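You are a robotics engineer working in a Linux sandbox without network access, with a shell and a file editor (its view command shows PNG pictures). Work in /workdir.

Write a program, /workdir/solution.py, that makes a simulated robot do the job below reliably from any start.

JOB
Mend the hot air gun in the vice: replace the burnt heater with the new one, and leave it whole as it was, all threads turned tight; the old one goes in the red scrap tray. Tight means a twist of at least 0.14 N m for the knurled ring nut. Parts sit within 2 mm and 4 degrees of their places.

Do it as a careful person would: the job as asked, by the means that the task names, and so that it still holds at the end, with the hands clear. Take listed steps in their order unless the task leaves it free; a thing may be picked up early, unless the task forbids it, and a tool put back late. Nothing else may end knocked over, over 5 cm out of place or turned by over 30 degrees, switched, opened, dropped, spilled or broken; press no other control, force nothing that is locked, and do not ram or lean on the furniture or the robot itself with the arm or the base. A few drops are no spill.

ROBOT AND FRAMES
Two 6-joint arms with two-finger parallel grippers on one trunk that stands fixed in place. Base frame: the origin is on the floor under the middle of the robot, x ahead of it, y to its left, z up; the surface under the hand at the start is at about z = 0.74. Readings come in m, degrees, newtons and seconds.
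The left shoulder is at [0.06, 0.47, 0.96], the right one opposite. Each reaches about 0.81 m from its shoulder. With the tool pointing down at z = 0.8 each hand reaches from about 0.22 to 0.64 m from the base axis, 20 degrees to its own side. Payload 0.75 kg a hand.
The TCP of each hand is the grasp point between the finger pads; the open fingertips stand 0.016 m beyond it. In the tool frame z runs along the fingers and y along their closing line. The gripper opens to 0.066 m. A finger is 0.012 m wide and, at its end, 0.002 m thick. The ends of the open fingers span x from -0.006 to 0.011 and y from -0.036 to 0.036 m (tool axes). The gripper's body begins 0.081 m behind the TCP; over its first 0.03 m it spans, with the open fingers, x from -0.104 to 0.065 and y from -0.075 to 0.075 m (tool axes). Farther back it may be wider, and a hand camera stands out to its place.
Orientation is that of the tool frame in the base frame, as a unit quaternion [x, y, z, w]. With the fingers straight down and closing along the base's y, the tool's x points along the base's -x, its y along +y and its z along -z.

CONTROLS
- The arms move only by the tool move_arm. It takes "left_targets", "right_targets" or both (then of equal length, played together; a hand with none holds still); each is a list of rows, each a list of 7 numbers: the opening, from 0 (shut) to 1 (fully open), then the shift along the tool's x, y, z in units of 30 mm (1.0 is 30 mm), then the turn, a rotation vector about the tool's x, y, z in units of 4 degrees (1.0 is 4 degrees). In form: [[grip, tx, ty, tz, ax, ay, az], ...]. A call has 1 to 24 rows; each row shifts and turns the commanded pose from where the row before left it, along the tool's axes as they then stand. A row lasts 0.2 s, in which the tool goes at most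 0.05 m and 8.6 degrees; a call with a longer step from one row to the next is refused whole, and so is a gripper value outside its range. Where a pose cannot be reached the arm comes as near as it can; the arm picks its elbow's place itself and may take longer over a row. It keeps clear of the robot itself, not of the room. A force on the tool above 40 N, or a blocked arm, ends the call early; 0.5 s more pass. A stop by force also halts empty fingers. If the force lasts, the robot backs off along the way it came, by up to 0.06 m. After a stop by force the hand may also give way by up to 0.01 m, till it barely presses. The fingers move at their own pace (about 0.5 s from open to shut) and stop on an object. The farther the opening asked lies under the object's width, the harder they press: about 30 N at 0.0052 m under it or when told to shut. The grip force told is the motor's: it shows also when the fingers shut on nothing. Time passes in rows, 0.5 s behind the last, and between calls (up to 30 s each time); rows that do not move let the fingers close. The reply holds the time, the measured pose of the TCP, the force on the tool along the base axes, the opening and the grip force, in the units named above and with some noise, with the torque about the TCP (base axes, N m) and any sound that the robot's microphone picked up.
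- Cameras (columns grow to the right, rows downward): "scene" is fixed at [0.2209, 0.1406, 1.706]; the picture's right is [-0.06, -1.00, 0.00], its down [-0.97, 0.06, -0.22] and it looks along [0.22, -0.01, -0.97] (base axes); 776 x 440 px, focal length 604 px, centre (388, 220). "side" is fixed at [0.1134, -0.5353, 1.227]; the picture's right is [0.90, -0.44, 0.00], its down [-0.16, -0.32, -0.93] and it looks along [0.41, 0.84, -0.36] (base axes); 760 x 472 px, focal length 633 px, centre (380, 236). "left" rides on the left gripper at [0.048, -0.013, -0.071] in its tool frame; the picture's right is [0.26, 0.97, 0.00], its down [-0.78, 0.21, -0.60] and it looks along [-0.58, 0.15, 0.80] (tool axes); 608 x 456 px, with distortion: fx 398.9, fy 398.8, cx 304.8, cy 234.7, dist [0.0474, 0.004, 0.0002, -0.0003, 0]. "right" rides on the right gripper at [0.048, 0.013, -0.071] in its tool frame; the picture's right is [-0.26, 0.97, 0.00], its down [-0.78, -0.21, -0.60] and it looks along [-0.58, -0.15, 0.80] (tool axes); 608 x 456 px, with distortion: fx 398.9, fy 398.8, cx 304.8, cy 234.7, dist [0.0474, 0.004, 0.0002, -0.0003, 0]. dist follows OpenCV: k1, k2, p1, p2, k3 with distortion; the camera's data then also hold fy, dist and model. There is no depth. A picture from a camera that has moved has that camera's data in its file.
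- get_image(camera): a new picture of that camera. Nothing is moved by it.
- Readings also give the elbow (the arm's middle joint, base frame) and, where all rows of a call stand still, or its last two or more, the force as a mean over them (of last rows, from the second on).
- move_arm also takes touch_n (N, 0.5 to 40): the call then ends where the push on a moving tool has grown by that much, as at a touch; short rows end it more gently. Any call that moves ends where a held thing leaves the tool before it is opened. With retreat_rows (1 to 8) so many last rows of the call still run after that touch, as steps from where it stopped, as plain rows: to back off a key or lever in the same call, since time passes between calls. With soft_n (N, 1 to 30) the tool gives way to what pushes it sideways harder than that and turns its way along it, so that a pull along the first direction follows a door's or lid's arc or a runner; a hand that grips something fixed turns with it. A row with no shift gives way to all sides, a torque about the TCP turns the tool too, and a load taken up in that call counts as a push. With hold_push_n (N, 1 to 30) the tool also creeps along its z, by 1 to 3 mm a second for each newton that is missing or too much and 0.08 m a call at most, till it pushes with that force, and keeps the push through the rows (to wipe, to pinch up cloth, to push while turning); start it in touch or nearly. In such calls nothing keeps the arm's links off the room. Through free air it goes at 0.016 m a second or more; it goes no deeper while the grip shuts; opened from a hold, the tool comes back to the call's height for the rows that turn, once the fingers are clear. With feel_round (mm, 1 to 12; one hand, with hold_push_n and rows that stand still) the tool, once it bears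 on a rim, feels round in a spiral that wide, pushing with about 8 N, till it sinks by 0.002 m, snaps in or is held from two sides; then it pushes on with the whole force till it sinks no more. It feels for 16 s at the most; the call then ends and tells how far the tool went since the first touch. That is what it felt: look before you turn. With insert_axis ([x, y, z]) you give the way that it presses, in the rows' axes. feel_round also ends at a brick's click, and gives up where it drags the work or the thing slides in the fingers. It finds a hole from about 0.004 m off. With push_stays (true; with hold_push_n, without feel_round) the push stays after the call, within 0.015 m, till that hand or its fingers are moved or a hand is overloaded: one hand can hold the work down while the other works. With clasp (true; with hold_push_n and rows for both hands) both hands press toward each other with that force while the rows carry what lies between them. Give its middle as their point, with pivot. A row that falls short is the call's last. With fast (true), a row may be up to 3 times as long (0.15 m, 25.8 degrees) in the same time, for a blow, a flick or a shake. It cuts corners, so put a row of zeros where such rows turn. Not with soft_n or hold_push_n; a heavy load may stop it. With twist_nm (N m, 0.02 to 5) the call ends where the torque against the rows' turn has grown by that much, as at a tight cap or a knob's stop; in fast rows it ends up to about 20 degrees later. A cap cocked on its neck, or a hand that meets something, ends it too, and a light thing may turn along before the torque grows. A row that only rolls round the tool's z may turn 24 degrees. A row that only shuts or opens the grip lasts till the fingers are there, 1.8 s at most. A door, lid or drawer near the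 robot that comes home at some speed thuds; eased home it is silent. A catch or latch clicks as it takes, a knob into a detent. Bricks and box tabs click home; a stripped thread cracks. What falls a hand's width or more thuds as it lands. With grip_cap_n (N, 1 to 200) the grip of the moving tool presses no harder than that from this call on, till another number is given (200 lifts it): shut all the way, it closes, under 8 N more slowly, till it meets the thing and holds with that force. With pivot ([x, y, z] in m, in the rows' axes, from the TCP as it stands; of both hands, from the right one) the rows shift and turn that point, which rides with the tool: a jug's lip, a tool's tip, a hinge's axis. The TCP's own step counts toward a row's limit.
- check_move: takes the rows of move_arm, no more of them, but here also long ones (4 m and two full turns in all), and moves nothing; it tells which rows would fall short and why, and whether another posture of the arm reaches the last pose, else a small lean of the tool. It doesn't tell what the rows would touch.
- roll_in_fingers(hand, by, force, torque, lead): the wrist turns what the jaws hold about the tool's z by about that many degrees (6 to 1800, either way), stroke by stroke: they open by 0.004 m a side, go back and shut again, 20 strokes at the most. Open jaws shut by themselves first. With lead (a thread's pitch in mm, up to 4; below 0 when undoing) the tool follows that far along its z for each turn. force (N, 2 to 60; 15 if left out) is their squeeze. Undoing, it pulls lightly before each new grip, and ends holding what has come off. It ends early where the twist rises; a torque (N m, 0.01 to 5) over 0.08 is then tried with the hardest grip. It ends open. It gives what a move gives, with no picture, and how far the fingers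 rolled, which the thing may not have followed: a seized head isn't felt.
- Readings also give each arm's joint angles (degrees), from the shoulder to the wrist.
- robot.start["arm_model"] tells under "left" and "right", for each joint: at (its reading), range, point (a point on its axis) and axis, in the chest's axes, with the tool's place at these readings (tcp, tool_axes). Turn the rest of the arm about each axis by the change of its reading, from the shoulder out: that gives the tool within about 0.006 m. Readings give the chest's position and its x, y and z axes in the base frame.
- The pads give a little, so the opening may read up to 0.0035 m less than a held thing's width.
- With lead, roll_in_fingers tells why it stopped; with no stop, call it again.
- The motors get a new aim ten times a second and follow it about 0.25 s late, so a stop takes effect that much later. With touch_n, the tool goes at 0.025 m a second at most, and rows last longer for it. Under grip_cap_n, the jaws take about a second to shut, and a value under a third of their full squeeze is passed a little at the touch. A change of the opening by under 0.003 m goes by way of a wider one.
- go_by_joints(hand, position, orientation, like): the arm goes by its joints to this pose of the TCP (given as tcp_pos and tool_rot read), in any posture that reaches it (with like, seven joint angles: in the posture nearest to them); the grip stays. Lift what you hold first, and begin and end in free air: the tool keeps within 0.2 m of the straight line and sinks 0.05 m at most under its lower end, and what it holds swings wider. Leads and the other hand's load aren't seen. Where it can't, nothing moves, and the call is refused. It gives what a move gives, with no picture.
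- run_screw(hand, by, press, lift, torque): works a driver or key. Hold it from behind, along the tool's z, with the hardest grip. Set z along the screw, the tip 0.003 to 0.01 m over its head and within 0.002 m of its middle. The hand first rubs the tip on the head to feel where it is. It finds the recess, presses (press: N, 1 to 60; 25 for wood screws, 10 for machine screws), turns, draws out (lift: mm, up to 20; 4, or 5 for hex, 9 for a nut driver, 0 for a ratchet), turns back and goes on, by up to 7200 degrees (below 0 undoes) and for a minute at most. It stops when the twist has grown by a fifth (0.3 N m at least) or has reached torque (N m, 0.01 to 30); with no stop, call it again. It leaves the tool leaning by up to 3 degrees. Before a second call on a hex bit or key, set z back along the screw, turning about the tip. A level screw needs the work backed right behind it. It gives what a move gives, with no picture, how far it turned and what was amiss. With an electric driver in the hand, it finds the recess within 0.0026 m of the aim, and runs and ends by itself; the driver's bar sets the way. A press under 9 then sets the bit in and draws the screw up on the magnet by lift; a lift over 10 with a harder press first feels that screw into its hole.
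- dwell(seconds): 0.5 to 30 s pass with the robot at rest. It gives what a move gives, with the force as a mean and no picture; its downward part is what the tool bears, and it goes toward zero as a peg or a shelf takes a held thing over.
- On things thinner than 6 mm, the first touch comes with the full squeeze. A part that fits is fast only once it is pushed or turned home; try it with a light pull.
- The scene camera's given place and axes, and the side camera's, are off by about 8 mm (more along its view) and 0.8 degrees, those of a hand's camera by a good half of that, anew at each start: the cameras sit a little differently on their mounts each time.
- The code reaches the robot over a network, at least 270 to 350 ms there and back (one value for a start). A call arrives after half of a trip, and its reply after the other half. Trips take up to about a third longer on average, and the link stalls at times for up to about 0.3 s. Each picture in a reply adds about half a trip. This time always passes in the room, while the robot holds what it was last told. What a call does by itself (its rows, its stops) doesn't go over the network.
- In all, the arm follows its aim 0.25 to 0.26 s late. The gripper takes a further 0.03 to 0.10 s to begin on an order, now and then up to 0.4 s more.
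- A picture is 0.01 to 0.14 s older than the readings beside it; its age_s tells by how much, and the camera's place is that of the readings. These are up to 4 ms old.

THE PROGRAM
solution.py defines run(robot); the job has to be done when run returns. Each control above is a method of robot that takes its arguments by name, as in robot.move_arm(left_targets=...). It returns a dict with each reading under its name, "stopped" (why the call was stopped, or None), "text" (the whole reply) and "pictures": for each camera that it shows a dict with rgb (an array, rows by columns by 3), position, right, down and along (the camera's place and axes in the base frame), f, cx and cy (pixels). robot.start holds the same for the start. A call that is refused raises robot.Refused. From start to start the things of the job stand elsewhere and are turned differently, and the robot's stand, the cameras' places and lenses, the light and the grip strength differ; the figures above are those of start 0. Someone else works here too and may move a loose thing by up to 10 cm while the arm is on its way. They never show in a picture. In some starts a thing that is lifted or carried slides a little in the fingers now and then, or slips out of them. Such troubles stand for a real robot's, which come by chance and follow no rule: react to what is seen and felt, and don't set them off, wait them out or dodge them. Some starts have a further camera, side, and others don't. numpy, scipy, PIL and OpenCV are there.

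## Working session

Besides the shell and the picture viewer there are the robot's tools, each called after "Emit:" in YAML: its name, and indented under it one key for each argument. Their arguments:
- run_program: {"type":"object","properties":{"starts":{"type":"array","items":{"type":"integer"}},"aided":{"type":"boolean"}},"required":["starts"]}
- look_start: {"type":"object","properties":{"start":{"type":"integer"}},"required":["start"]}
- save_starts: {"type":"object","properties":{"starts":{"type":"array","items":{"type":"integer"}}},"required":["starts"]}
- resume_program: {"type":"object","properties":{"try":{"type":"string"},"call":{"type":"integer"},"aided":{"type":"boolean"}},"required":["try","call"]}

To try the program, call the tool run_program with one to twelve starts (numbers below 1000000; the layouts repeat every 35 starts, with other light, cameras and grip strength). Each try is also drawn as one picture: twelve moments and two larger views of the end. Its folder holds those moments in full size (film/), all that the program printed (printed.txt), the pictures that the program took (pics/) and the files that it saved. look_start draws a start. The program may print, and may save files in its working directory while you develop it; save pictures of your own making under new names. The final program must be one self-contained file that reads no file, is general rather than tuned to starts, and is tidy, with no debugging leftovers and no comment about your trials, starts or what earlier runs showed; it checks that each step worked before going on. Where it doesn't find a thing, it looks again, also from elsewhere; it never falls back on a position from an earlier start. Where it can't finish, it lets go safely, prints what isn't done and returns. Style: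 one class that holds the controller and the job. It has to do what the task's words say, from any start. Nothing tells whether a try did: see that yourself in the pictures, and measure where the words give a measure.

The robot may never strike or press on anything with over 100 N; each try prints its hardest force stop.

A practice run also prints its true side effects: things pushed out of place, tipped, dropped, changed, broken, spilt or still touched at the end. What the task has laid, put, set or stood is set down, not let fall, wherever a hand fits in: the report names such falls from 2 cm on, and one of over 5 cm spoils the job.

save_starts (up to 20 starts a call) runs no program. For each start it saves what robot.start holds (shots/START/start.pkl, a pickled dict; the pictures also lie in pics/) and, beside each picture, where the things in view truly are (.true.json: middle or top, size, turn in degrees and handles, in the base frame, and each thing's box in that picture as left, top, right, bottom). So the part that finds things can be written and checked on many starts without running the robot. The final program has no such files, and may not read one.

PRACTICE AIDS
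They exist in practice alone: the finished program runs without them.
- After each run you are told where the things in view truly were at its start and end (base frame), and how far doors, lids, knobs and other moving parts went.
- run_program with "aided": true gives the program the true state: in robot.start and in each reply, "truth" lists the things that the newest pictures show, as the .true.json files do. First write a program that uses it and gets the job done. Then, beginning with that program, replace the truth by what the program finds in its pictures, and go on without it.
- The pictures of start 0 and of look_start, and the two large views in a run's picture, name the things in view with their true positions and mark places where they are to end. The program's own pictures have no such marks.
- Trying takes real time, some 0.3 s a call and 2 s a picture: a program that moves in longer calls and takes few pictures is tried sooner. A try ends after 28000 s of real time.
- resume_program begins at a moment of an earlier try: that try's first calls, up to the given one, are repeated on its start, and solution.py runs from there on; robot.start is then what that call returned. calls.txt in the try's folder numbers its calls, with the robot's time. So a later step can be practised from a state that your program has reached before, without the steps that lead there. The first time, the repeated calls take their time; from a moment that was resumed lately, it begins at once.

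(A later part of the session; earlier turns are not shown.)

Emit:
run_program:
  starts: [812007,813012,814017,815022,816027,817032,818037,819042,820047,821052,822057,823062]

```text
start 812007: the program ran to its end; ended at 611 s after 254 calls; force stops 0; side effects: none; picture: runs/053_start812007/film.png
truly, at the start (base frame, m): steel heater tube middle [0.455, 0.105, 0.891], turned -90.0 degrees; new heater middle [0.415, -0.047, 0.782], turned -103.0 degrees; knurled ring nut middle [0.455, 0.105, 0.85], turned -90.0 degrees; scrap top [0.465, 0.275, 0.744], turned -87.0 degrees; earpiece middle [0.373, -0.163, 0.754], turned -95.0 degrees; heater stand middle [0.415, -0.047, 0.753], turned -103.0 degrees; wide camera middle [0.433, -0.163, 0.755], turned -98.0 degrees; main camera middle [0.373, -0.225, 0.755], turned -84.0 degrees; main board middle [0.433, -0.221, 0.754], turned -87.0 degrees; small parts board middle [0.445, -0.225, 0.746], turned -90.0 degrees; main board cover middle [0.505, -0.195, 0.752], turned -93.0 degrees; front camera middle [0.373, -0.283, 0.754], turned -86.0 degrees; copper shield can middle [0.433, -0.283, 0.752], turned -94.0 degrees; hot air gun leaflet middle [0.691, 0.015, 0.873], turned -89.0 degrees; red scrap tray middle [0.465, 0.275, 0.754], turned -87.0 degrees
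truly, at the end (base frame, m): steel heater tube middle [0.455, 0.105, 0.891], turned -88.0 degrees; new heater middle [0.455, 0.105, 0.871], turned -90.0 degrees; knurled ring nut middle [0.455, 0.105, 0.85], turned 95.0 degrees; burnt heater middle [0.457, 0.28, 0.753], turned -176.0 degrees; scrap top [0.465, 0.275, 0.744], turned -87.0 degrees; front camera middle [0.373, -0.283, 0.754], turned -86.0 degrees; main camera middle [0.373, -0.225, 0.755], turned -84.0 degrees; red scrap tray middle [0.465, 0.275, 0.754], turned -87.0 degrees; copper shield can middle [0.433, -0.283, 0.752], turned -94.0 degrees; main board middle [0.433, -0.221, 0.754], turned -87.0 degrees; earpiece middle [0.373, -0.163, 0.754], turned -95.0 degrees; empty phone frame middle [0.465, -0.45, 0.754], turned -90.0 degrees; small parts board middle [0.445, -0.225, 0.746], turned -90.0 degrees; vibration motor middle [0.505, -0.275, 0.754], turned -90.0 degrees; wide camera middle [0.433, -0.163, 0.755], turned -98.0 degrees; main board cover middle [0.505, -0.195, 0.752], turned -93.0 degrees
Done.

start 813012: the program ran to its end; ended at 631 s after 255 calls; force stops 0; side effects: none; picture: runs/053_start813012/film.png
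truly, at the start (base frame, m): steel heater tube middle [0.405, 0.105, 0.891], turned -90.0 degrees; new heater middle [0.393, -0.015, 0.782], turned -69.0 degrees; knurled ring nut middle [0.405, 0.105, 0.85], turned -90.0 degrees; scrap top [0.415, 0.275, 0.744], turned -87.0 degrees; heater stand middle [0.393, -0.015, 0.753], turned -69.0 degrees; wide camera middle [0.383, -0.163, 0.755], turned -98.0 degrees; earpiece middle [0.323, -0.163, 0.754], turned -95.0 degrees; main board middle [0.383, -0.221, 0.754], turned -87.0 degrees; main board cover middle [0.455, -0.195, 0.752], turned -93.0 degrees; main camera middle [0.323, -0.225, 0.755], turned -84.0 degrees; small parts board middle [0.395, -0.225, 0.746], turned -90.0 degrees; red scrap tray middle [0.415, 0.275, 0.754], turned -87.0 degrees; front camera middle [0.323, -0.283, 0.754], turned -86.0 degrees; copper shield can middle [0.383, -0.283, 0.752], turned -94.0 degrees; vibration motor middle [0.455, -0.275, 0.754], turned -90.0 degrees; hot air gun leaflet middle [0.687, 0.187, 0.873], turned -72.0 degrees
truly, at the end (base frame, m): steel heater tube middle [0.404, 0.105, 0.891], turned -127.0 degrees; new heater middle [0.405, 0.105, 0.871], turned -89.0 degrees; knurled ring nut middle [0.405, 0.105, 0.85], turned 55.0 degrees; burnt heater middle [0.407, 0.277, 0.753], turned -178.0 degrees; scrap top [0.415, 0.275, 0.744], turned -87.0 degrees; front camera middle [0.323, -0.283, 0.754], turned -86.0 degrees; red scrap tray middle [0.415, 0.275, 0.754], turned -87.0 degrees; main camera middle [0.323, -0.225, 0.755], turned -84.0 degrees; copper shield can middle [0.383, -0.283, 0.752], turned -94.0 degrees; main board middle [0.383, -0.221, 0.754], turned -87.0 degrees; empty phone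 frame middle [0.415, -0.45, 0.754], turned -90.0 degrees; earpiece middle [0.323, -0.163, 0.754], turned -95.0 degrees; small parts board middle [0.395, -0.225, 0.746], turned -90.0 degrees; vibration motor middle [0.455, -0.275, 0.754], turned -90.0 degrees; wide camera middle [0.383, -0.163, 0.755], turned -98.0 degrees; main board cover middle [0.455, -0.195, 0.752], turned -93.0 degrees
Done.

start 814017: the program ran to its end; ended at 546 s after 248 calls; force stops 0; side effects: none; picture: runs/053_start814017/film.png
truly, at the start (base frame, m): steel heater tube middle [0.405, 0.205, 0.891], turned -90.0 degrees; new heater middle [0.375, 0.037, 0.782], turned -103.0 degrees; knurled ring nut middle [0.405, 0.205, 0.85], turned -90.0 degrees; scrap top [0.415, 0.375, 0.744], turned -87.0 degrees; empty phone frame middle [0.415, -0.35, 0.754], turned -90.0 degrees; battery parts board middle [0.395, -0.575, 0.746], turned -90.0 degrees; phone leaflet middle [0.664, -0.35, 0.873], turned -90.0 degrees; red scrap tray middle [0.415, 0.375, 0.754], turned -87.0 degrees; copper shield can middle [0.383, -0.183, 0.752], turned -94.0 degrees; front camera middle [0.323, -0.183, 0.754], turned -86.0 degrees; vibration motor middle [0.455, -0.175, 0.754], turned -90.0 degrees
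truly, at the end (base frame, m): steel heater tube middle [0.405, 0.204, 0.891], turned -85.0 degrees; new heater middle [0.405, 0.205, 0.871], turned -91.0 degrees; knurled ring nut middle [0.405, 0.205, 0.85], turned 109.0 degrees; burnt heater middle [0.407, 0.379, 0.753], turned -177.0 degrees; scrap top [0.415, 0.375, 0.744], turned -87.0 degrees; red scrap tray middle [0.415, 0.375, 0.754], turned -87.0 degrees; empty phone frame middle [0.415, -0.35, 0.754], turned -90.0 degrees; front camera middle [0.323, -0.183, 0.754], turned -86.0 degrees; copper shield can middle [0.383, -0.183, 0.752], turned -94.0 degrees; main camera middle [0.323, -0.125, 0.755], turned -84.0 degrees; vibration motor middle [0.455, -0.175, 0.754], turned -90.0 degrees; main board middle [0.383, -0.121, 0.754], turned -87.0 degrees; battery parts board middle [0.395, -0.575, 0.746], turned -90.0 degrees; small parts board middle [0.395, -0.125, 0.746], turned -90.0 degrees; earpiece middle [0.323, -0.063, 0.754], turned -95.0 degrees; wide camera middle [0.383, -0.063, 0.755], turned -98.0 degrees
Done.

start 815022: the program ran to its end; ended at 586 s after 253 calls; force stops 0; side effects: none; picture: runs/053_start815022/film.png
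truly, at the start (base frame, m): steel heater tube middle [0.405, 0.105, 0.891], turned -90.0 degrees; new heater middle [0.312, -0.032, 0.782], turned -124.0 degrees; knurled ring nut middle [0.405, 0.105, 0.85], turned -90.0 degrees; scrap top [0.415, 0.275, 0.744], turned -87.0 degrees; heater stand middle [0.312, -0.032, 0.753], turned -124.0 degrees; earpiece middle [0.323, -0.163, 0.754], turned -95.0 degrees; wide camera middle [0.383, -0.163, 0.755], turned -98.0 degrees; main camera middle [0.323, -0.225, 0.755], turned -84.0 degrees; red scrap tray middle [0.415, 0.275, 0.754], turned -87.0 degrees; main board middle [0.383, -0.221, 0.754], turned -87.0 degrees; main board cover middle [0.455, -0.195, 0.752], turned -93.0 degrees; small parts board middle [0.395, -0.225, 0.746], turned -90.0 degrees; front camera middle [0.323, -0.283, 0.754], turned -86.0 degrees; copper shield can middle [0.383, -0.283, 0.752], turned -94.0 degrees; hot air gun leaflet middle [0.653, 0.021, 0.873], turned -84.0 degrees
truly, at the end (base frame, m): steel heater tube middle [0.405, 0.105, 0.891], turned -119.0 degrees; new heater middle [0.405, 0.105, 0.871], turned -90.0 degrees; knurled ring nut middle [0.405, 0.105, 0.85], turned 57.0 degrees; burnt heater middle [0.399, 0.281, 0.753], turned -176.0 degrees; scrap top [0.415, 0.275, 0.744], turned -87.0 degrees; front camera middle [0.323, -0.283, 0.754], turned -86.0 degrees; red scrap tray middle [0.415, 0.275, 0.754], turned -87.0 degrees; main camera middle [0.323, -0.225, 0.755], turned -84.0 degrees; copper shield can middle [0.383, -0.283, 0.752], turned -94.0 degrees; main board middle [0.383, -0.221, 0.754], turned -87.0 degrees; empty phone frame middle [0.415, -0.45, 0.754], turned -90.0 degrees; earpiece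 middle [0.323, -0.163, 0.754], turned -95.0 degrees; small parts board middle [0.395, -0.225, 0.746], turned -90.0 degrees; vibration motor middle [0.455, -0.275, 0.754], turned -90.0 degrees; wide camera middle [0.383, -0.163, 0.755], turned -98.0 degrees; main board cover middle [0.455, -0.195, 0.752], turned -93.0 degrees
Done.

start 816027: the program ran to its end; ended at 549 s after 246 calls; force stops 0; side effects: none; picture: runs/053_start816027/film.png
truly, at the start (base frame, m): steel heater tube middle [0.405, 0.155, 0.891], turned -90.0 degrees; new heater middle [0.412, 0.004, 0.782], turned -90.0 degrees; knurled ring nut middle [0.405, 0.155, 0.85], turned -90.0 degrees; scrap top [0.415, 0.325, 0.744], turned -87.0 degrees; red scrap tray middle [0.415, 0.325, 0.754], turned -87.0 degrees; earpiece middle [0.323, -0.113, 0.754], turned -95.0 degrees; wide camera middle [0.383, -0.113, 0.755], turned -98.0 degrees; heater stand middle [0.412, 0.004, 0.753], turned -90.0 degrees; main camera middle [0.323, -0.175, 0.755], turned -84.0 degrees; main board middle [0.383, -0.171, 0.754], turned -87.0 degrees; small parts board middle [0.395, -0.175, 0.746], turned -90.0 degrees; main board cover middle [0.455, -0.145, 0.752], turned -93.0 degrees; front camera middle [0.323, -0.233, 0.754], turned -86.0 degrees; copper shield can middle [0.383, -0.233, 0.752], turned -94.0 degrees; vibration motor middle [0.455, -0.225, 0.754], turned -90.0 degrees; hot air gun leaflet middle [0.637, 0.051, 0.873], turned -97.0 degrees
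truly, at the end (base frame, m): steel heater tube middle [0.405, 0.155, 0.891], turned -85.0 degrees; new heater middle [0.405, 0.155, 0.871], turned -90.0 degrees; knurled ring nut middle [0.405, 0.155, 0.85], turned 46.0 degrees; burnt heater middle [0.412, 0.329, 0.753], turned -177.0 degrees; scrap top [0.415, 0.325, 0.744], turned -87.0 degrees; red scrap tray middle [0.415, 0.325, 0.754], turned -87.0 degrees; front camera middle [0.323, -0.233, 0.754], turned -86.0 degrees; empty phone frame middle [0.415, -0.4, 0.754], turned -90.0 degrees; copper shield can middle [0.383, -0.233, 0.752], turned -94.0 degrees; main camera middle [0.323, -0.175, 0.755], turned -84.0 degrees; main board middle [0.383, -0.171, 0.754], turned -87.0 degrees; vibration motor middle [0.455, -0.225, 0.754], turned -90.0 degrees; small parts board middle [0.395, -0.175, 0.746], turned -90.0 degrees; earpiece middle [0.323, -0.113, 0.754], turned -95.0 degrees; wide camera middle [0.383, -0.113, 0.755], turned -98.0 degrees; main board cover middle [0.455, -0.145, 0.752], turned -93.0 degrees
Done.

start 817032: the program ran to its end; ended at 543 s after 252 calls; force stops 0; side effects: none; picture: runs/053_start817032/film.png
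truly, at the start (base frame, m): steel heater tube middle [0.455, 0.105, 0.891], turned -90.0 degrees; new heater middle [0.44, -0.081, 0.782], turned -89.0 degrees; knurled ring nut middle [0.455, 0.105, 0.85], turned -90.0 degrees; scrap top [0.465, 0.275, 0.744], turned -87.0 degrees; earpiece middle [0.373, -0.163, 0.754], turned -95.0 degrees; heater stand middle [0.44, -0.081, 0.753], turned -89.0 degrees; wide camera middle [0.433, -0.163, 0.755], turned -98.0 degrees; main camera middle [0.373, -0.225, 0.755], turned -84.0 degrees; main board middle [0.433, -0.221, 0.754], turned -87.0 degrees; small parts board middle [0.445, -0.225, 0.746], turned -90.0 degrees; main board cover middle [0.505, -0.195, 0.752], turned -93.0 degrees; front camera middle [0.373, -0.283, 0.754], turned -86.0 degrees; red scrap tray middle [0.465, 0.275, 0.754], turned -87.0 degrees; copper shield can middle [0.433, -0.283, 0.752], turned -94.0 degrees; vibration motor middle [0.505, -0.275, 0.754], turned -90.0 degrees; hot air gun leaflet middle [0.702, 0.079, 0.873], turned -97.0 degrees
truly, at the end (base frame, m): steel heater tube middle [0.454, 0.105, 0.891], turned -90.0 degrees; new heater middle [0.455, 0.105, 0.871], turned -90.0 degrees; knurled ring nut middle [0.455, 0.105, 0.85], turned 96.0 degrees; burnt heater middle [0.461, 0.28, 0.753], turned -177.0 degrees; scrap top [0.465, 0.275, 0.744], turned -87.0 degrees; front camera middle [0.373, -0.283, 0.754], turned -86.0 degrees; main camera middle [0.373, -0.225, 0.755], turned -84.0 degrees; red scrap tray middle [0.465, 0.275, 0.754], turned -87.0 degrees; copper shield can middle [0.433, -0.283, 0.752], turned -94.0 degrees; main board middle [0.433, -0.221, 0.754], turned -87.0 degrees; earpiece middle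 [0.373, -0.163, 0.754], turned -95.0 degrees; empty phone frame middle [0.465, -0.45, 0.754], turned -90.0 degrees; small parts board middle [0.445, -0.225, 0.746], turned -90.0 degrees; vibration motor middle [0.505, -0.275, 0.754], turned -90.0 degrees; wide camera middle [0.433, -0.163, 0.755], turned -98.0 degrees; main board cover middle [0.505, -0.195, 0.752], turned -93.0 degrees
Done.

start 818037: the program ran to its end; ended at 661 s after 284 calls; force stops 0; side effects: none; picture: runs/053_start818037/film.png
truly, at the start (base frame, m): steel heater tube middle [0.455, 0.105, 0.891], turned -90.0 degrees; new heater middle [0.56, -0.063, 0.782], turned -77.0 degrees; knurled ring nut middle [0.455, 0.105, 0.85], turned -90.0 degrees; scrap top [0.465, 0.275, 0.744], turned -87.0 degrees; red scrap tray middle [0.465, 0.275, 0.754], turned -87.0 degrees; earpiece middle [0.373, -0.163, 0.754], turned -95.0 degrees; hot air gun leaflet middle [0.668, 0.216, 0.873], turned -93.0 degrees; wide camera middle [0.433, -0.163, 0.755], turned -98.0 degrees; main camera middle [0.373, -0.225, 0.755], turned -84.0 degrees; main board middle [0.433, -0.221, 0.754], turned -87.0 degrees; front camera middle [0.373, -0.283, 0.754], turned -86.0 degrees; small parts board middle [0.445, -0.225, 0.746], turned -90.0 degrees; main board cover middle [0.505, -0.195, 0.752], turned -93.0 degrees; copper shield can middle [0.433, -0.283, 0.752], turned -94.0 degrees; heater stand middle [0.56, -0.063, 0.753], turned -77.0 degrees
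truly, at the end (base frame, m): steel heater tube middle [0.454, 0.105, 0.891], turned -86.0 degrees; new heater middle [0.455, 0.105, 0.871], turned -90.0 degrees; knurled ring nut middle [0.455, 0.105, 0.85], turned 101.0 degrees; burnt heater middle [0.452, 0.278, 0.753], turned -176.0 degrees; scrap top [0.465, 0.275, 0.744], turned -87.0 degrees; front camera middle [0.373, -0.283, 0.754], turned -86.0 degrees; main camera middle [0.373, -0.225, 0.755], turned -84.0 degrees; copper shield can middle [0.433, -0.283, 0.752], turned -94.0 degrees; red scrap tray middle [0.465, 0.275, 0.754], turned -87.0 degrees; main board middle [0.433, -0.221, 0.754], turned -87.0 degrees; earpiece middle [0.373, -0.163, 0.754], turned -95.0 degrees; empty phone frame middle [0.465, -0.45, 0.754], turned -90.0 degrees; small parts board middle [0.445, -0.225, 0.746], turned -90.0 degrees; vibration motor middle [0.505, -0.275, 0.754], turned -90.0 degrees; wide camera middle [0.433, -0.163, 0.755], turned -98.0 degrees; main board cover middle [0.505, -0.195, 0.752], turned -93.0 degrees
Done.

start 819042: the program ran to its end; ended at 514 s after 238 calls; force stops 0; side effects: none; picture: runs/053_start819042/film.png
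truly, at the start (base frame, m): steel heater tube middle [0.455, 0.105, 0.891], turned -90.0 degrees; new heater middle [0.415, -0.047, 0.782], turned -103.0 degrees; knurled ring nut middle [0.455, 0.105, 0.85], turned -90.0 degrees; scrap top [0.465, 0.275, 0.744], turned -87.0 degrees; earpiece middle [0.373, -0.163, 0.754], turned -95.0 degrees; heater stand middle [0.415, -0.047, 0.753], turned -103.0 degrees; wide camera middle [0.433, -0.163, 0.755], turned -98.0 degrees; main camera middle [0.373, -0.225, 0.755], turned -84.0 degrees; main board middle [0.433, -0.221, 0.754], turned -87.0 degrees; front camera middle [0.373, -0.283, 0.754], turned -86.0 degrees; small parts board middle [0.445, -0.225, 0.746], turned -90.0 degrees; main board cover middle [0.505, -0.195, 0.752], turned -93.0 degrees; copper shield can middle [0.433, -0.283, 0.752], turned -94.0 degrees; red scrap tray middle [0.465, 0.275, 0.754], turned -87.0 degrees; vibration motor middle [0.505, -0.275, 0.754], turned -90.0 degrees
truly, at the end (base frame, m): steel heater tube middle [0.455, 0.105, 0.891], turned -91.0 degrees; new heater middle [0.455, 0.105, 0.871], turned -90.0 degrees; knurled ring nut middle [0.455, 0.105, 0.85], turned 99.0 degrees; burnt heater middle [0.466, 0.284, 0.753], turned -176.0 degrees; scrap top [0.465, 0.275, 0.744], turned -87.0 degrees; front camera middle [0.373, -0.283, 0.754], turned -86.0 degrees; red scrap tray middle [0.465, 0.275, 0.754], turned -87.0 degrees; main camera middle [0.373, -0.225, 0.755], turned -84.0 degrees; copper shield can middle [0.433, -0.283, 0.752], turned -94.0 degrees; main board middle [0.433, -0.221, 0.754], turned -87.0 degrees; earpiece middle [0.373, -0.163, 0.754], turned -95.0 degrees; empty phone frame middle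 [0.465, -0.45, 0.754], turned -90.0 degrees; small parts board middle [0.445, -0.225, 0.746], turned -90.0 degrees; vibration motor middle [0.505, -0.275, 0.754], turned -90.0 degrees; wide camera middle [0.433, -0.163, 0.755], turned -98.0 degrees; main board cover middle [0.505, -0.195, 0.752], turned -93.0 degrees
Done.

start 820047: the program ran to its end; ended at 594 s after 261 calls; force stops 0; side effects: none; picture: runs/053_start820047/film.png
truly, at the start (base frame, m): steel heater tube middle [0.405, 0.105, 0.891], turned -90.0 degrees; new heater middle [0.393, -0.015, 0.782], turned -69.0 degrees; knurled ring nut middle [0.405, 0.105, 0.85], turned -90.0 degrees; scrap top [0.415, 0.275, 0.744], turned -87.0 degrees; heater stand middle [0.393, -0.015, 0.753], turned -69.0 degrees; wide camera middle [0.383, -0.163, 0.755], turned -98.0 degrees; earpiece middle [0.323, -0.163, 0.754], turned -95.0 degrees; main board middle [0.383, -0.221, 0.754], turned -87.0 degrees; main camera middle [0.323, -0.225, 0.755], turned -84.0 degrees; main board cover middle [0.455, -0.195, 0.752], turned -93.0 degrees; small parts board middle [0.395, -0.225, 0.746], turned -90.0 degrees; front camera middle [0.323, -0.283, 0.754], turned -86.0 degrees; copper shield can middle [0.383, -0.283, 0.752], turned -94.0 degrees; red scrap tray middle [0.415, 0.275, 0.754], turned -87.0 degrees; hot air gun leaflet middle [0.687, 0.188, 0.873], turned -72.0 degrees
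truly, at the end (base frame, m): steel heater tube middle [0.405, 0.105, 0.891], turned -126.0 degrees; new heater middle [0.405, 0.105, 0.871], turned -90.0 degrees; knurled ring nut middle [0.405, 0.105, 0.85], turned 71.0 degrees; burnt heater middle [0.412, 0.278, 0.753], turned -177.0 degrees; scrap top [0.416, 0.275, 0.744], turned -87.0 degrees; front camera middle [0.323, -0.283, 0.754], turned -86.0 degrees; red scrap tray middle [0.416, 0.275, 0.754], turned -87.0 degrees; main camera middle [0.323, -0.225, 0.755], turned -84.0 degrees; copper shield can middle [0.383, -0.283, 0.752], turned -94.0 degrees; main board middle [0.383, -0.221, 0.754], turned -87.0 degrees; empty phone frame middle [0.415, -0.45, 0.754], turned -90.0 degrees; earpiece middle [0.323, -0.163, 0.754], turned -95.0 degrees; small parts board middle [0.395, -0.225, 0.746], turned -90.0 degrees; vibration motor middle [0.455, -0.275, 0.754], turned -90.0 degrees; wide camera middle [0.383, -0.163, 0.755], turned -98.0 degrees; main board cover middle [0.455, -0.195, 0.752], turned -93.0 degrees
Done.

start 821052: the program ran to its end; ended at 535 s after 243 calls; force stops 0; side effects: none; picture: runs/053_start821052/film.png
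truly, at the start (base frame, m): steel heater tube middle [0.405, 0.205, 0.891], turned -90.0 degrees; new heater middle [0.375, 0.037, 0.782], turned -103.0 degrees; knurled ring nut middle [0.405, 0.205, 0.85], turned -90.0 degrees; scrap top [0.415, 0.375, 0.744], turned -87.0 degrees; empty phone frame middle [0.415, -0.35, 0.754], turned -90.0 degrees; battery parts board middle [0.395, -0.575, 0.746], turned -90.0 degrees; red scrap tray middle [0.415, 0.375, 0.754], turned -87.0 degrees; phone leaflet middle [0.664, -0.35, 0.873], turned -90.0 degrees; copper shield can middle [0.383, -0.183, 0.752], turned -94.0 degrees; front camera middle [0.323, -0.183, 0.754], turned -86.0 degrees; vibration motor middle [0.455, -0.175, 0.754], turned -90.0 degrees; hot air gun leaflet middle [0.675, 0.267, 0.873], turned -85.0 degrees; heater stand middle [0.375, 0.037, 0.753], turned -103.0 degrees
truly, at the end (base frame, m): steel heater tube middle [0.404, 0.205, 0.891], turned -85.0 degrees; new heater middle [0.405, 0.205, 0.871], turned -90.0 degrees; knurled ring nut middle [0.405, 0.205, 0.85], turned 99.0 degrees; burnt heater middle [0.399, 0.376, 0.753], turned -173.0 degrees; scrap top [0.415, 0.375, 0.744], turned -87.0 degrees; red scrap tray middle [0.415, 0.375, 0.754], turned -87.0 degrees; empty phone frame middle [0.415, -0.35, 0.754], turned -90.0 degrees; front camera middle [0.323, -0.183, 0.754], turned -86.0 degrees; copper shield can middle [0.383, -0.183, 0.752], turned -94.0 degrees; main camera middle [0.323, -0.125, 0.755], turned -84.0 degrees; vibration motor middle [0.455, -0.175, 0.754], turned -90.0 degrees; main board middle [0.383, -0.121, 0.754], turned -87.0 degrees; battery parts board middle [0.395, -0.575, 0.746], turned -90.0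 degrees; small parts board middle [0.395, -0.125, 0.746], turned -90.0 degrees; earpiece middle [0.323, -0.063, 0.754], turned -95.0 degrees; wide camera middle [0.383, -0.063, 0.755], turned -98.0 degrees
Done.

start 822057: the program ran to its end; ended at 533 s after 248 calls; force stops 0; side effects: none; picture: runs/053_start822057/film.png
truly, at the start (base frame, m): steel heater tube middle [0.405, 0.105, 0.891], turned -90.0 degrees; new heater middle [0.312, -0.032, 0.782], turned -124.0 degrees; knurled ring nut middle [0.405, 0.105, 0.85], turned -90.0 degrees; scrap top [0.415, 0.275, 0.744], turned -87.0 degrees; heater stand middle [0.312, -0.032, 0.753], turned -124.0 degrees; earpiece middle [0.323, -0.163, 0.754], turned -95.0 degrees; wide camera middle [0.383, -0.163, 0.755], turned -98.0 degrees; main camera middle [0.323, -0.225, 0.755], turned -84.0 degrees; red scrap tray middle [0.415, 0.275, 0.754], turned -87.0 degrees; main board middle [0.383, -0.221, 0.754], turned -87.0 degrees; main board cover middle [0.455, -0.195, 0.752], turned -93.0 degrees; small parts board middle [0.395, -0.225, 0.746], turned -90.0 degrees; front camera middle [0.323, -0.283, 0.754], turned -86.0 degrees; copper shield can middle [0.383, -0.283, 0.752], turned -94.0 degrees; hot air gun leaflet middle [0.653, 0.021, 0.873], turned -84.0 degrees
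truly, at the end (base frame, m): steel heater tube middle [0.405, 0.105, 0.891], turned -128.0 degrees; new heater middle [0.405, 0.105, 0.871], turned -89.0 degrees; knurled ring nut middle [0.405, 0.105, 0.85], turned 9.0 degrees; burnt heater middle [0.408, 0.275, 0.753], turned -178.0 degrees; scrap top [0.415, 0.275, 0.744], turned -87.0 degrees; front camera middle [0.323, -0.283, 0.754], turned -86.0 degrees; red scrap tray middle [0.415, 0.275, 0.754], turned -87.0 degrees; main camera middle [0.323, -0.225, 0.755], turned -84.0 degrees; copper shield can middle [0.383, -0.283, 0.752], turned -94.0 degrees; main board middle [0.383, -0.221, 0.754], turned -87.0 degrees; empty phone frame middle [0.415, -0.45, 0.754], turned -90.0 degrees; earpiece middle [0.323, -0.163, 0.754], turned -95.0 degrees; small parts board middle [0.395, -0.225, 0.746], turned -90.0 degrees; vibration motor middle [0.455, -0.275, 0.754], turned -90.0 degrees; wide camera middle [0.383, -0.163, 0.755], turned -98.0 degrees; main board cover middle [0.455, -0.195, 0.752], turned -93.0 degrees
Done.

start 823062: the program ran to its end; ended at 602 s after 271 calls; force stops 0; side effects: none; picture: runs/053_start823062/film.png
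truly, at the start (base frame, m): steel heater tube middle [0.405, 0.155, 0.891], turned -90.0 degrees; new heater middle [0.412, 0.004, 0.782], turned -90.0 degrees; knurled ring nut middle [0.405, 0.155, 0.85], turned -90.0 degrees; scrap top [0.415, 0.325, 0.744], turned -87.0 degrees; wide camera middle [0.383, -0.113, 0.755], turned -98.0 degrees; earpiece middle [0.323, -0.113, 0.754], turned -95.0 degrees; heater stand middle [0.412, 0.004, 0.753], turned -90.0 degrees; main board middle [0.383, -0.171, 0.754], turned -87.0 degrees; main camera middle [0.323, -0.175, 0.755], turned -84.0 degrees; main board cover middle [0.455, -0.145, 0.752], turned -93.0 degrees; small parts board middle [0.395, -0.175, 0.746], turned -90.0 degrees; front camera middle [0.323, -0.233, 0.754], turned -86.0 degrees; copper shield can middle [0.383, -0.233, 0.752], turned -94.0 degrees; vibration motor middle [0.455, -0.225, 0.754], turned -90.0 degrees; hot air gun leaflet middle [0.637, 0.051, 0.873], turned -97.0 degrees; red scrap tray middle [0.415, 0.325, 0.754], turned -87.0 degrees
truly, at the end (base frame, m): steel heater tube middle [0.404, 0.155, 0.891], turned -91.0 degrees; new heater middle [0.405, 0.155, 0.871], turned -90.0 degrees; knurled ring nut middle [0.405, 0.155, 0.85], turned 97.0 degrees; burnt heater middle [0.41, 0.328, 0.753], turned -177.0 degrees; scrap top [0.416, 0.325, 0.744], turned -87.0 degrees; red scrap tray middle [0.416, 0.325, 0.754], turned -87.0 degrees; front camera middle [0.323, -0.233, 0.754], turned -86.0 degrees; empty phone frame middle [0.415, -0.4, 0.754], turned -90.0 degrees; copper shield can middle [0.383, -0.233, 0.752], turned -94.0 degrees; main camera middle [0.323, -0.175, 0.755], turned -84.0 degrees; main board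 middle [0.383, -0.171, 0.754], turned -87.0 degrees; small parts board middle [0.395, -0.175, 0.746], turned -90.0 degrees; earpiece middle [0.323, -0.113, 0.754], turned -95.0 degrees; wide camera middle [0.383, -0.113, 0.755], turned -98.0 degrees; main board cover middle [0.455, -0.145, 0.752], turned -93.0 degrees; battery parts board middle [0.395, -0.625, 0.746], turned -90.0 degrees
Done.
```

```bash
cd /workdir; cmp solution.py dev/main.py && echo same; wc -l solution.py; ls runs | tail -20; grep -n "open(\|pickle\|truth\|imwrite\|\.save" solution.py | head
```

```text
same
1622 solution.py
050_start16
050_start19
050_start2
050_start24
050_start26
050_start33
051_start16
052_start26
053_start812007
053_start813012
053_start814017
053_start815022
053_start816027
053_start817032
053_start818037
053_start819042
053_start820047
053_start821052
053_start822057
053_start823062
```

```bash
cd /workdir; python3 -c "
for l,b in zip([1,5,14,23,24,26,10,16,19,31,8,29],range(830000,842000,1000)):
    n=b+((l-b)%35); print(n, n%35)
"; sed -n 1,120p solution.py
```

```text
830026 1
831010 5
832034 14
833023 23
834004 24
835021 26
836020 10
837006 16
838024 19
839016 31
840008 8
841009 29
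"""Replaces the heater of a hot air gun that stands in a vice, with the left hand and its camera."""
import re
from itertools import product
from types import SimpleNamespace as Record

import cv2
import numpy as np
from scipy.spatial.transform import Rotation

MM, DEG = 1e-3, np.pi / 180
TABLE = 0.74
UP = np.array([0.0, 0.0, 1.0])


# ---------------------------------------------------------------- poses

def pose(position=(0, 0, 0), rotation=None):
    T = np.eye(4)
    T[:3, 3] = position
    if rotation is not None:
        T[:3, :3] = rotation
    return T


def spin(vector):
    return cv2.Rodrigues(np.asarray(vector, float))[0]


def unspin(R):
    return Rotation.from_matrix(R).as_rotvec()


def turn(axis, degrees):
    return spin(np.eye(3)["xyz".index(axis)] * degrees * DEG)


def step(v):
    """Pose from a shift and a rotation vector."""
    return pose(v[:3], spin(v[3:6]))


def unstep(T):
    return np.r_[T[:3, 3], unspin(T[:3, :3])]


def inv(T):
    return pose(-T[:3, :3].T @ T[:3, 3], T[:3, :3].T)


def apply(T, points):
    return np.asarray(points) @ T[:3, :3].T + T[:3, 3]


def unit(v):
    return v / np.maximum(np.linalg.norm(v, axis=-1, keepdims=True), 1e-12)


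def moved(T, shift):
    return pose(T[:3, 3] + shift, T[:3, :3])


def between(a, b, share):
    return a @ step(unstep(inv(a) @ b) * share)


def in_rows(start, path):
    """The start and the poses of the path, with as many between them as the length of a row calls for."""
    poses = [start]
    for a, b in zip([start] + path, path):
        change = unstep(inv(a) @ b)
        most = 23 if abs(change[:5]).max() < 1e-7 else 8
        n = int(max(np.linalg.norm(change[:3]) / 0.045, np.linalg.norm(change[3:]) / DEG / most)) + 1
        poses += [between(a, b, k / n) for k in range(1, n)] + [b]
    return poses


def wrap(degrees, period=360):
    return (degrees + period / 2) % period - period / 2


def bearing(v):
    return np.arctan2(v[1], v[0]) / DEG


def heading_of(hand):
    """The way in which a hand and its camera face."""
    return bearing(hand[:3, 1]) - 90


def lies(T):
    return T[2, 2] < 0.8


def aligning(a, b):
    """The least rotation that takes direction a to direction b."""
    axis = np.cross(a, b)
    return spin(unit(axis) * np.arctan2(np.linalg.norm(axis), a @ b))


def facing(heading, tilt=0):
    """Tool axes with the fingers down, then swung by tilt toward the heading; the camera trails."""
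    return turn("z", heading) @ turn("y", -tilt) @ np.diag([-1.0, 1.0, -1.0])


# ---------------------------------------------------------------- arm geometry

def make_arm(start, side):
    model, used = start["arm_model"][side], [0, 1, 3, 4, 5, 6]
    chest = pose(start["chest position"], np.array(start["chest axes"]).T)
    tool = pose(model["tcp"], Rotation.from_matrix(np.array(model["tool_axes"]).T).as_matrix())
    return Record(side=side, used=used, zero=np.radians(model["at"])[used], limits=np.radians(model["range"])[used],
                  axes=unit(np.array(model["axis"])[used] @ chest[:3, :3].T),
                  points=apply(chest, np.array(model["point"])[used]), tool=chest @ tool)


def forward(arm, q):
    """The tool's pose at joint angles q, and its rates for each joint."""
    T, axes, points = np.eye(4), [], []
    for axis, point, angle in zip(arm.axes, arm.points, q - arm.zero):
        axes.append(T[:3, :3] @ axis)
```

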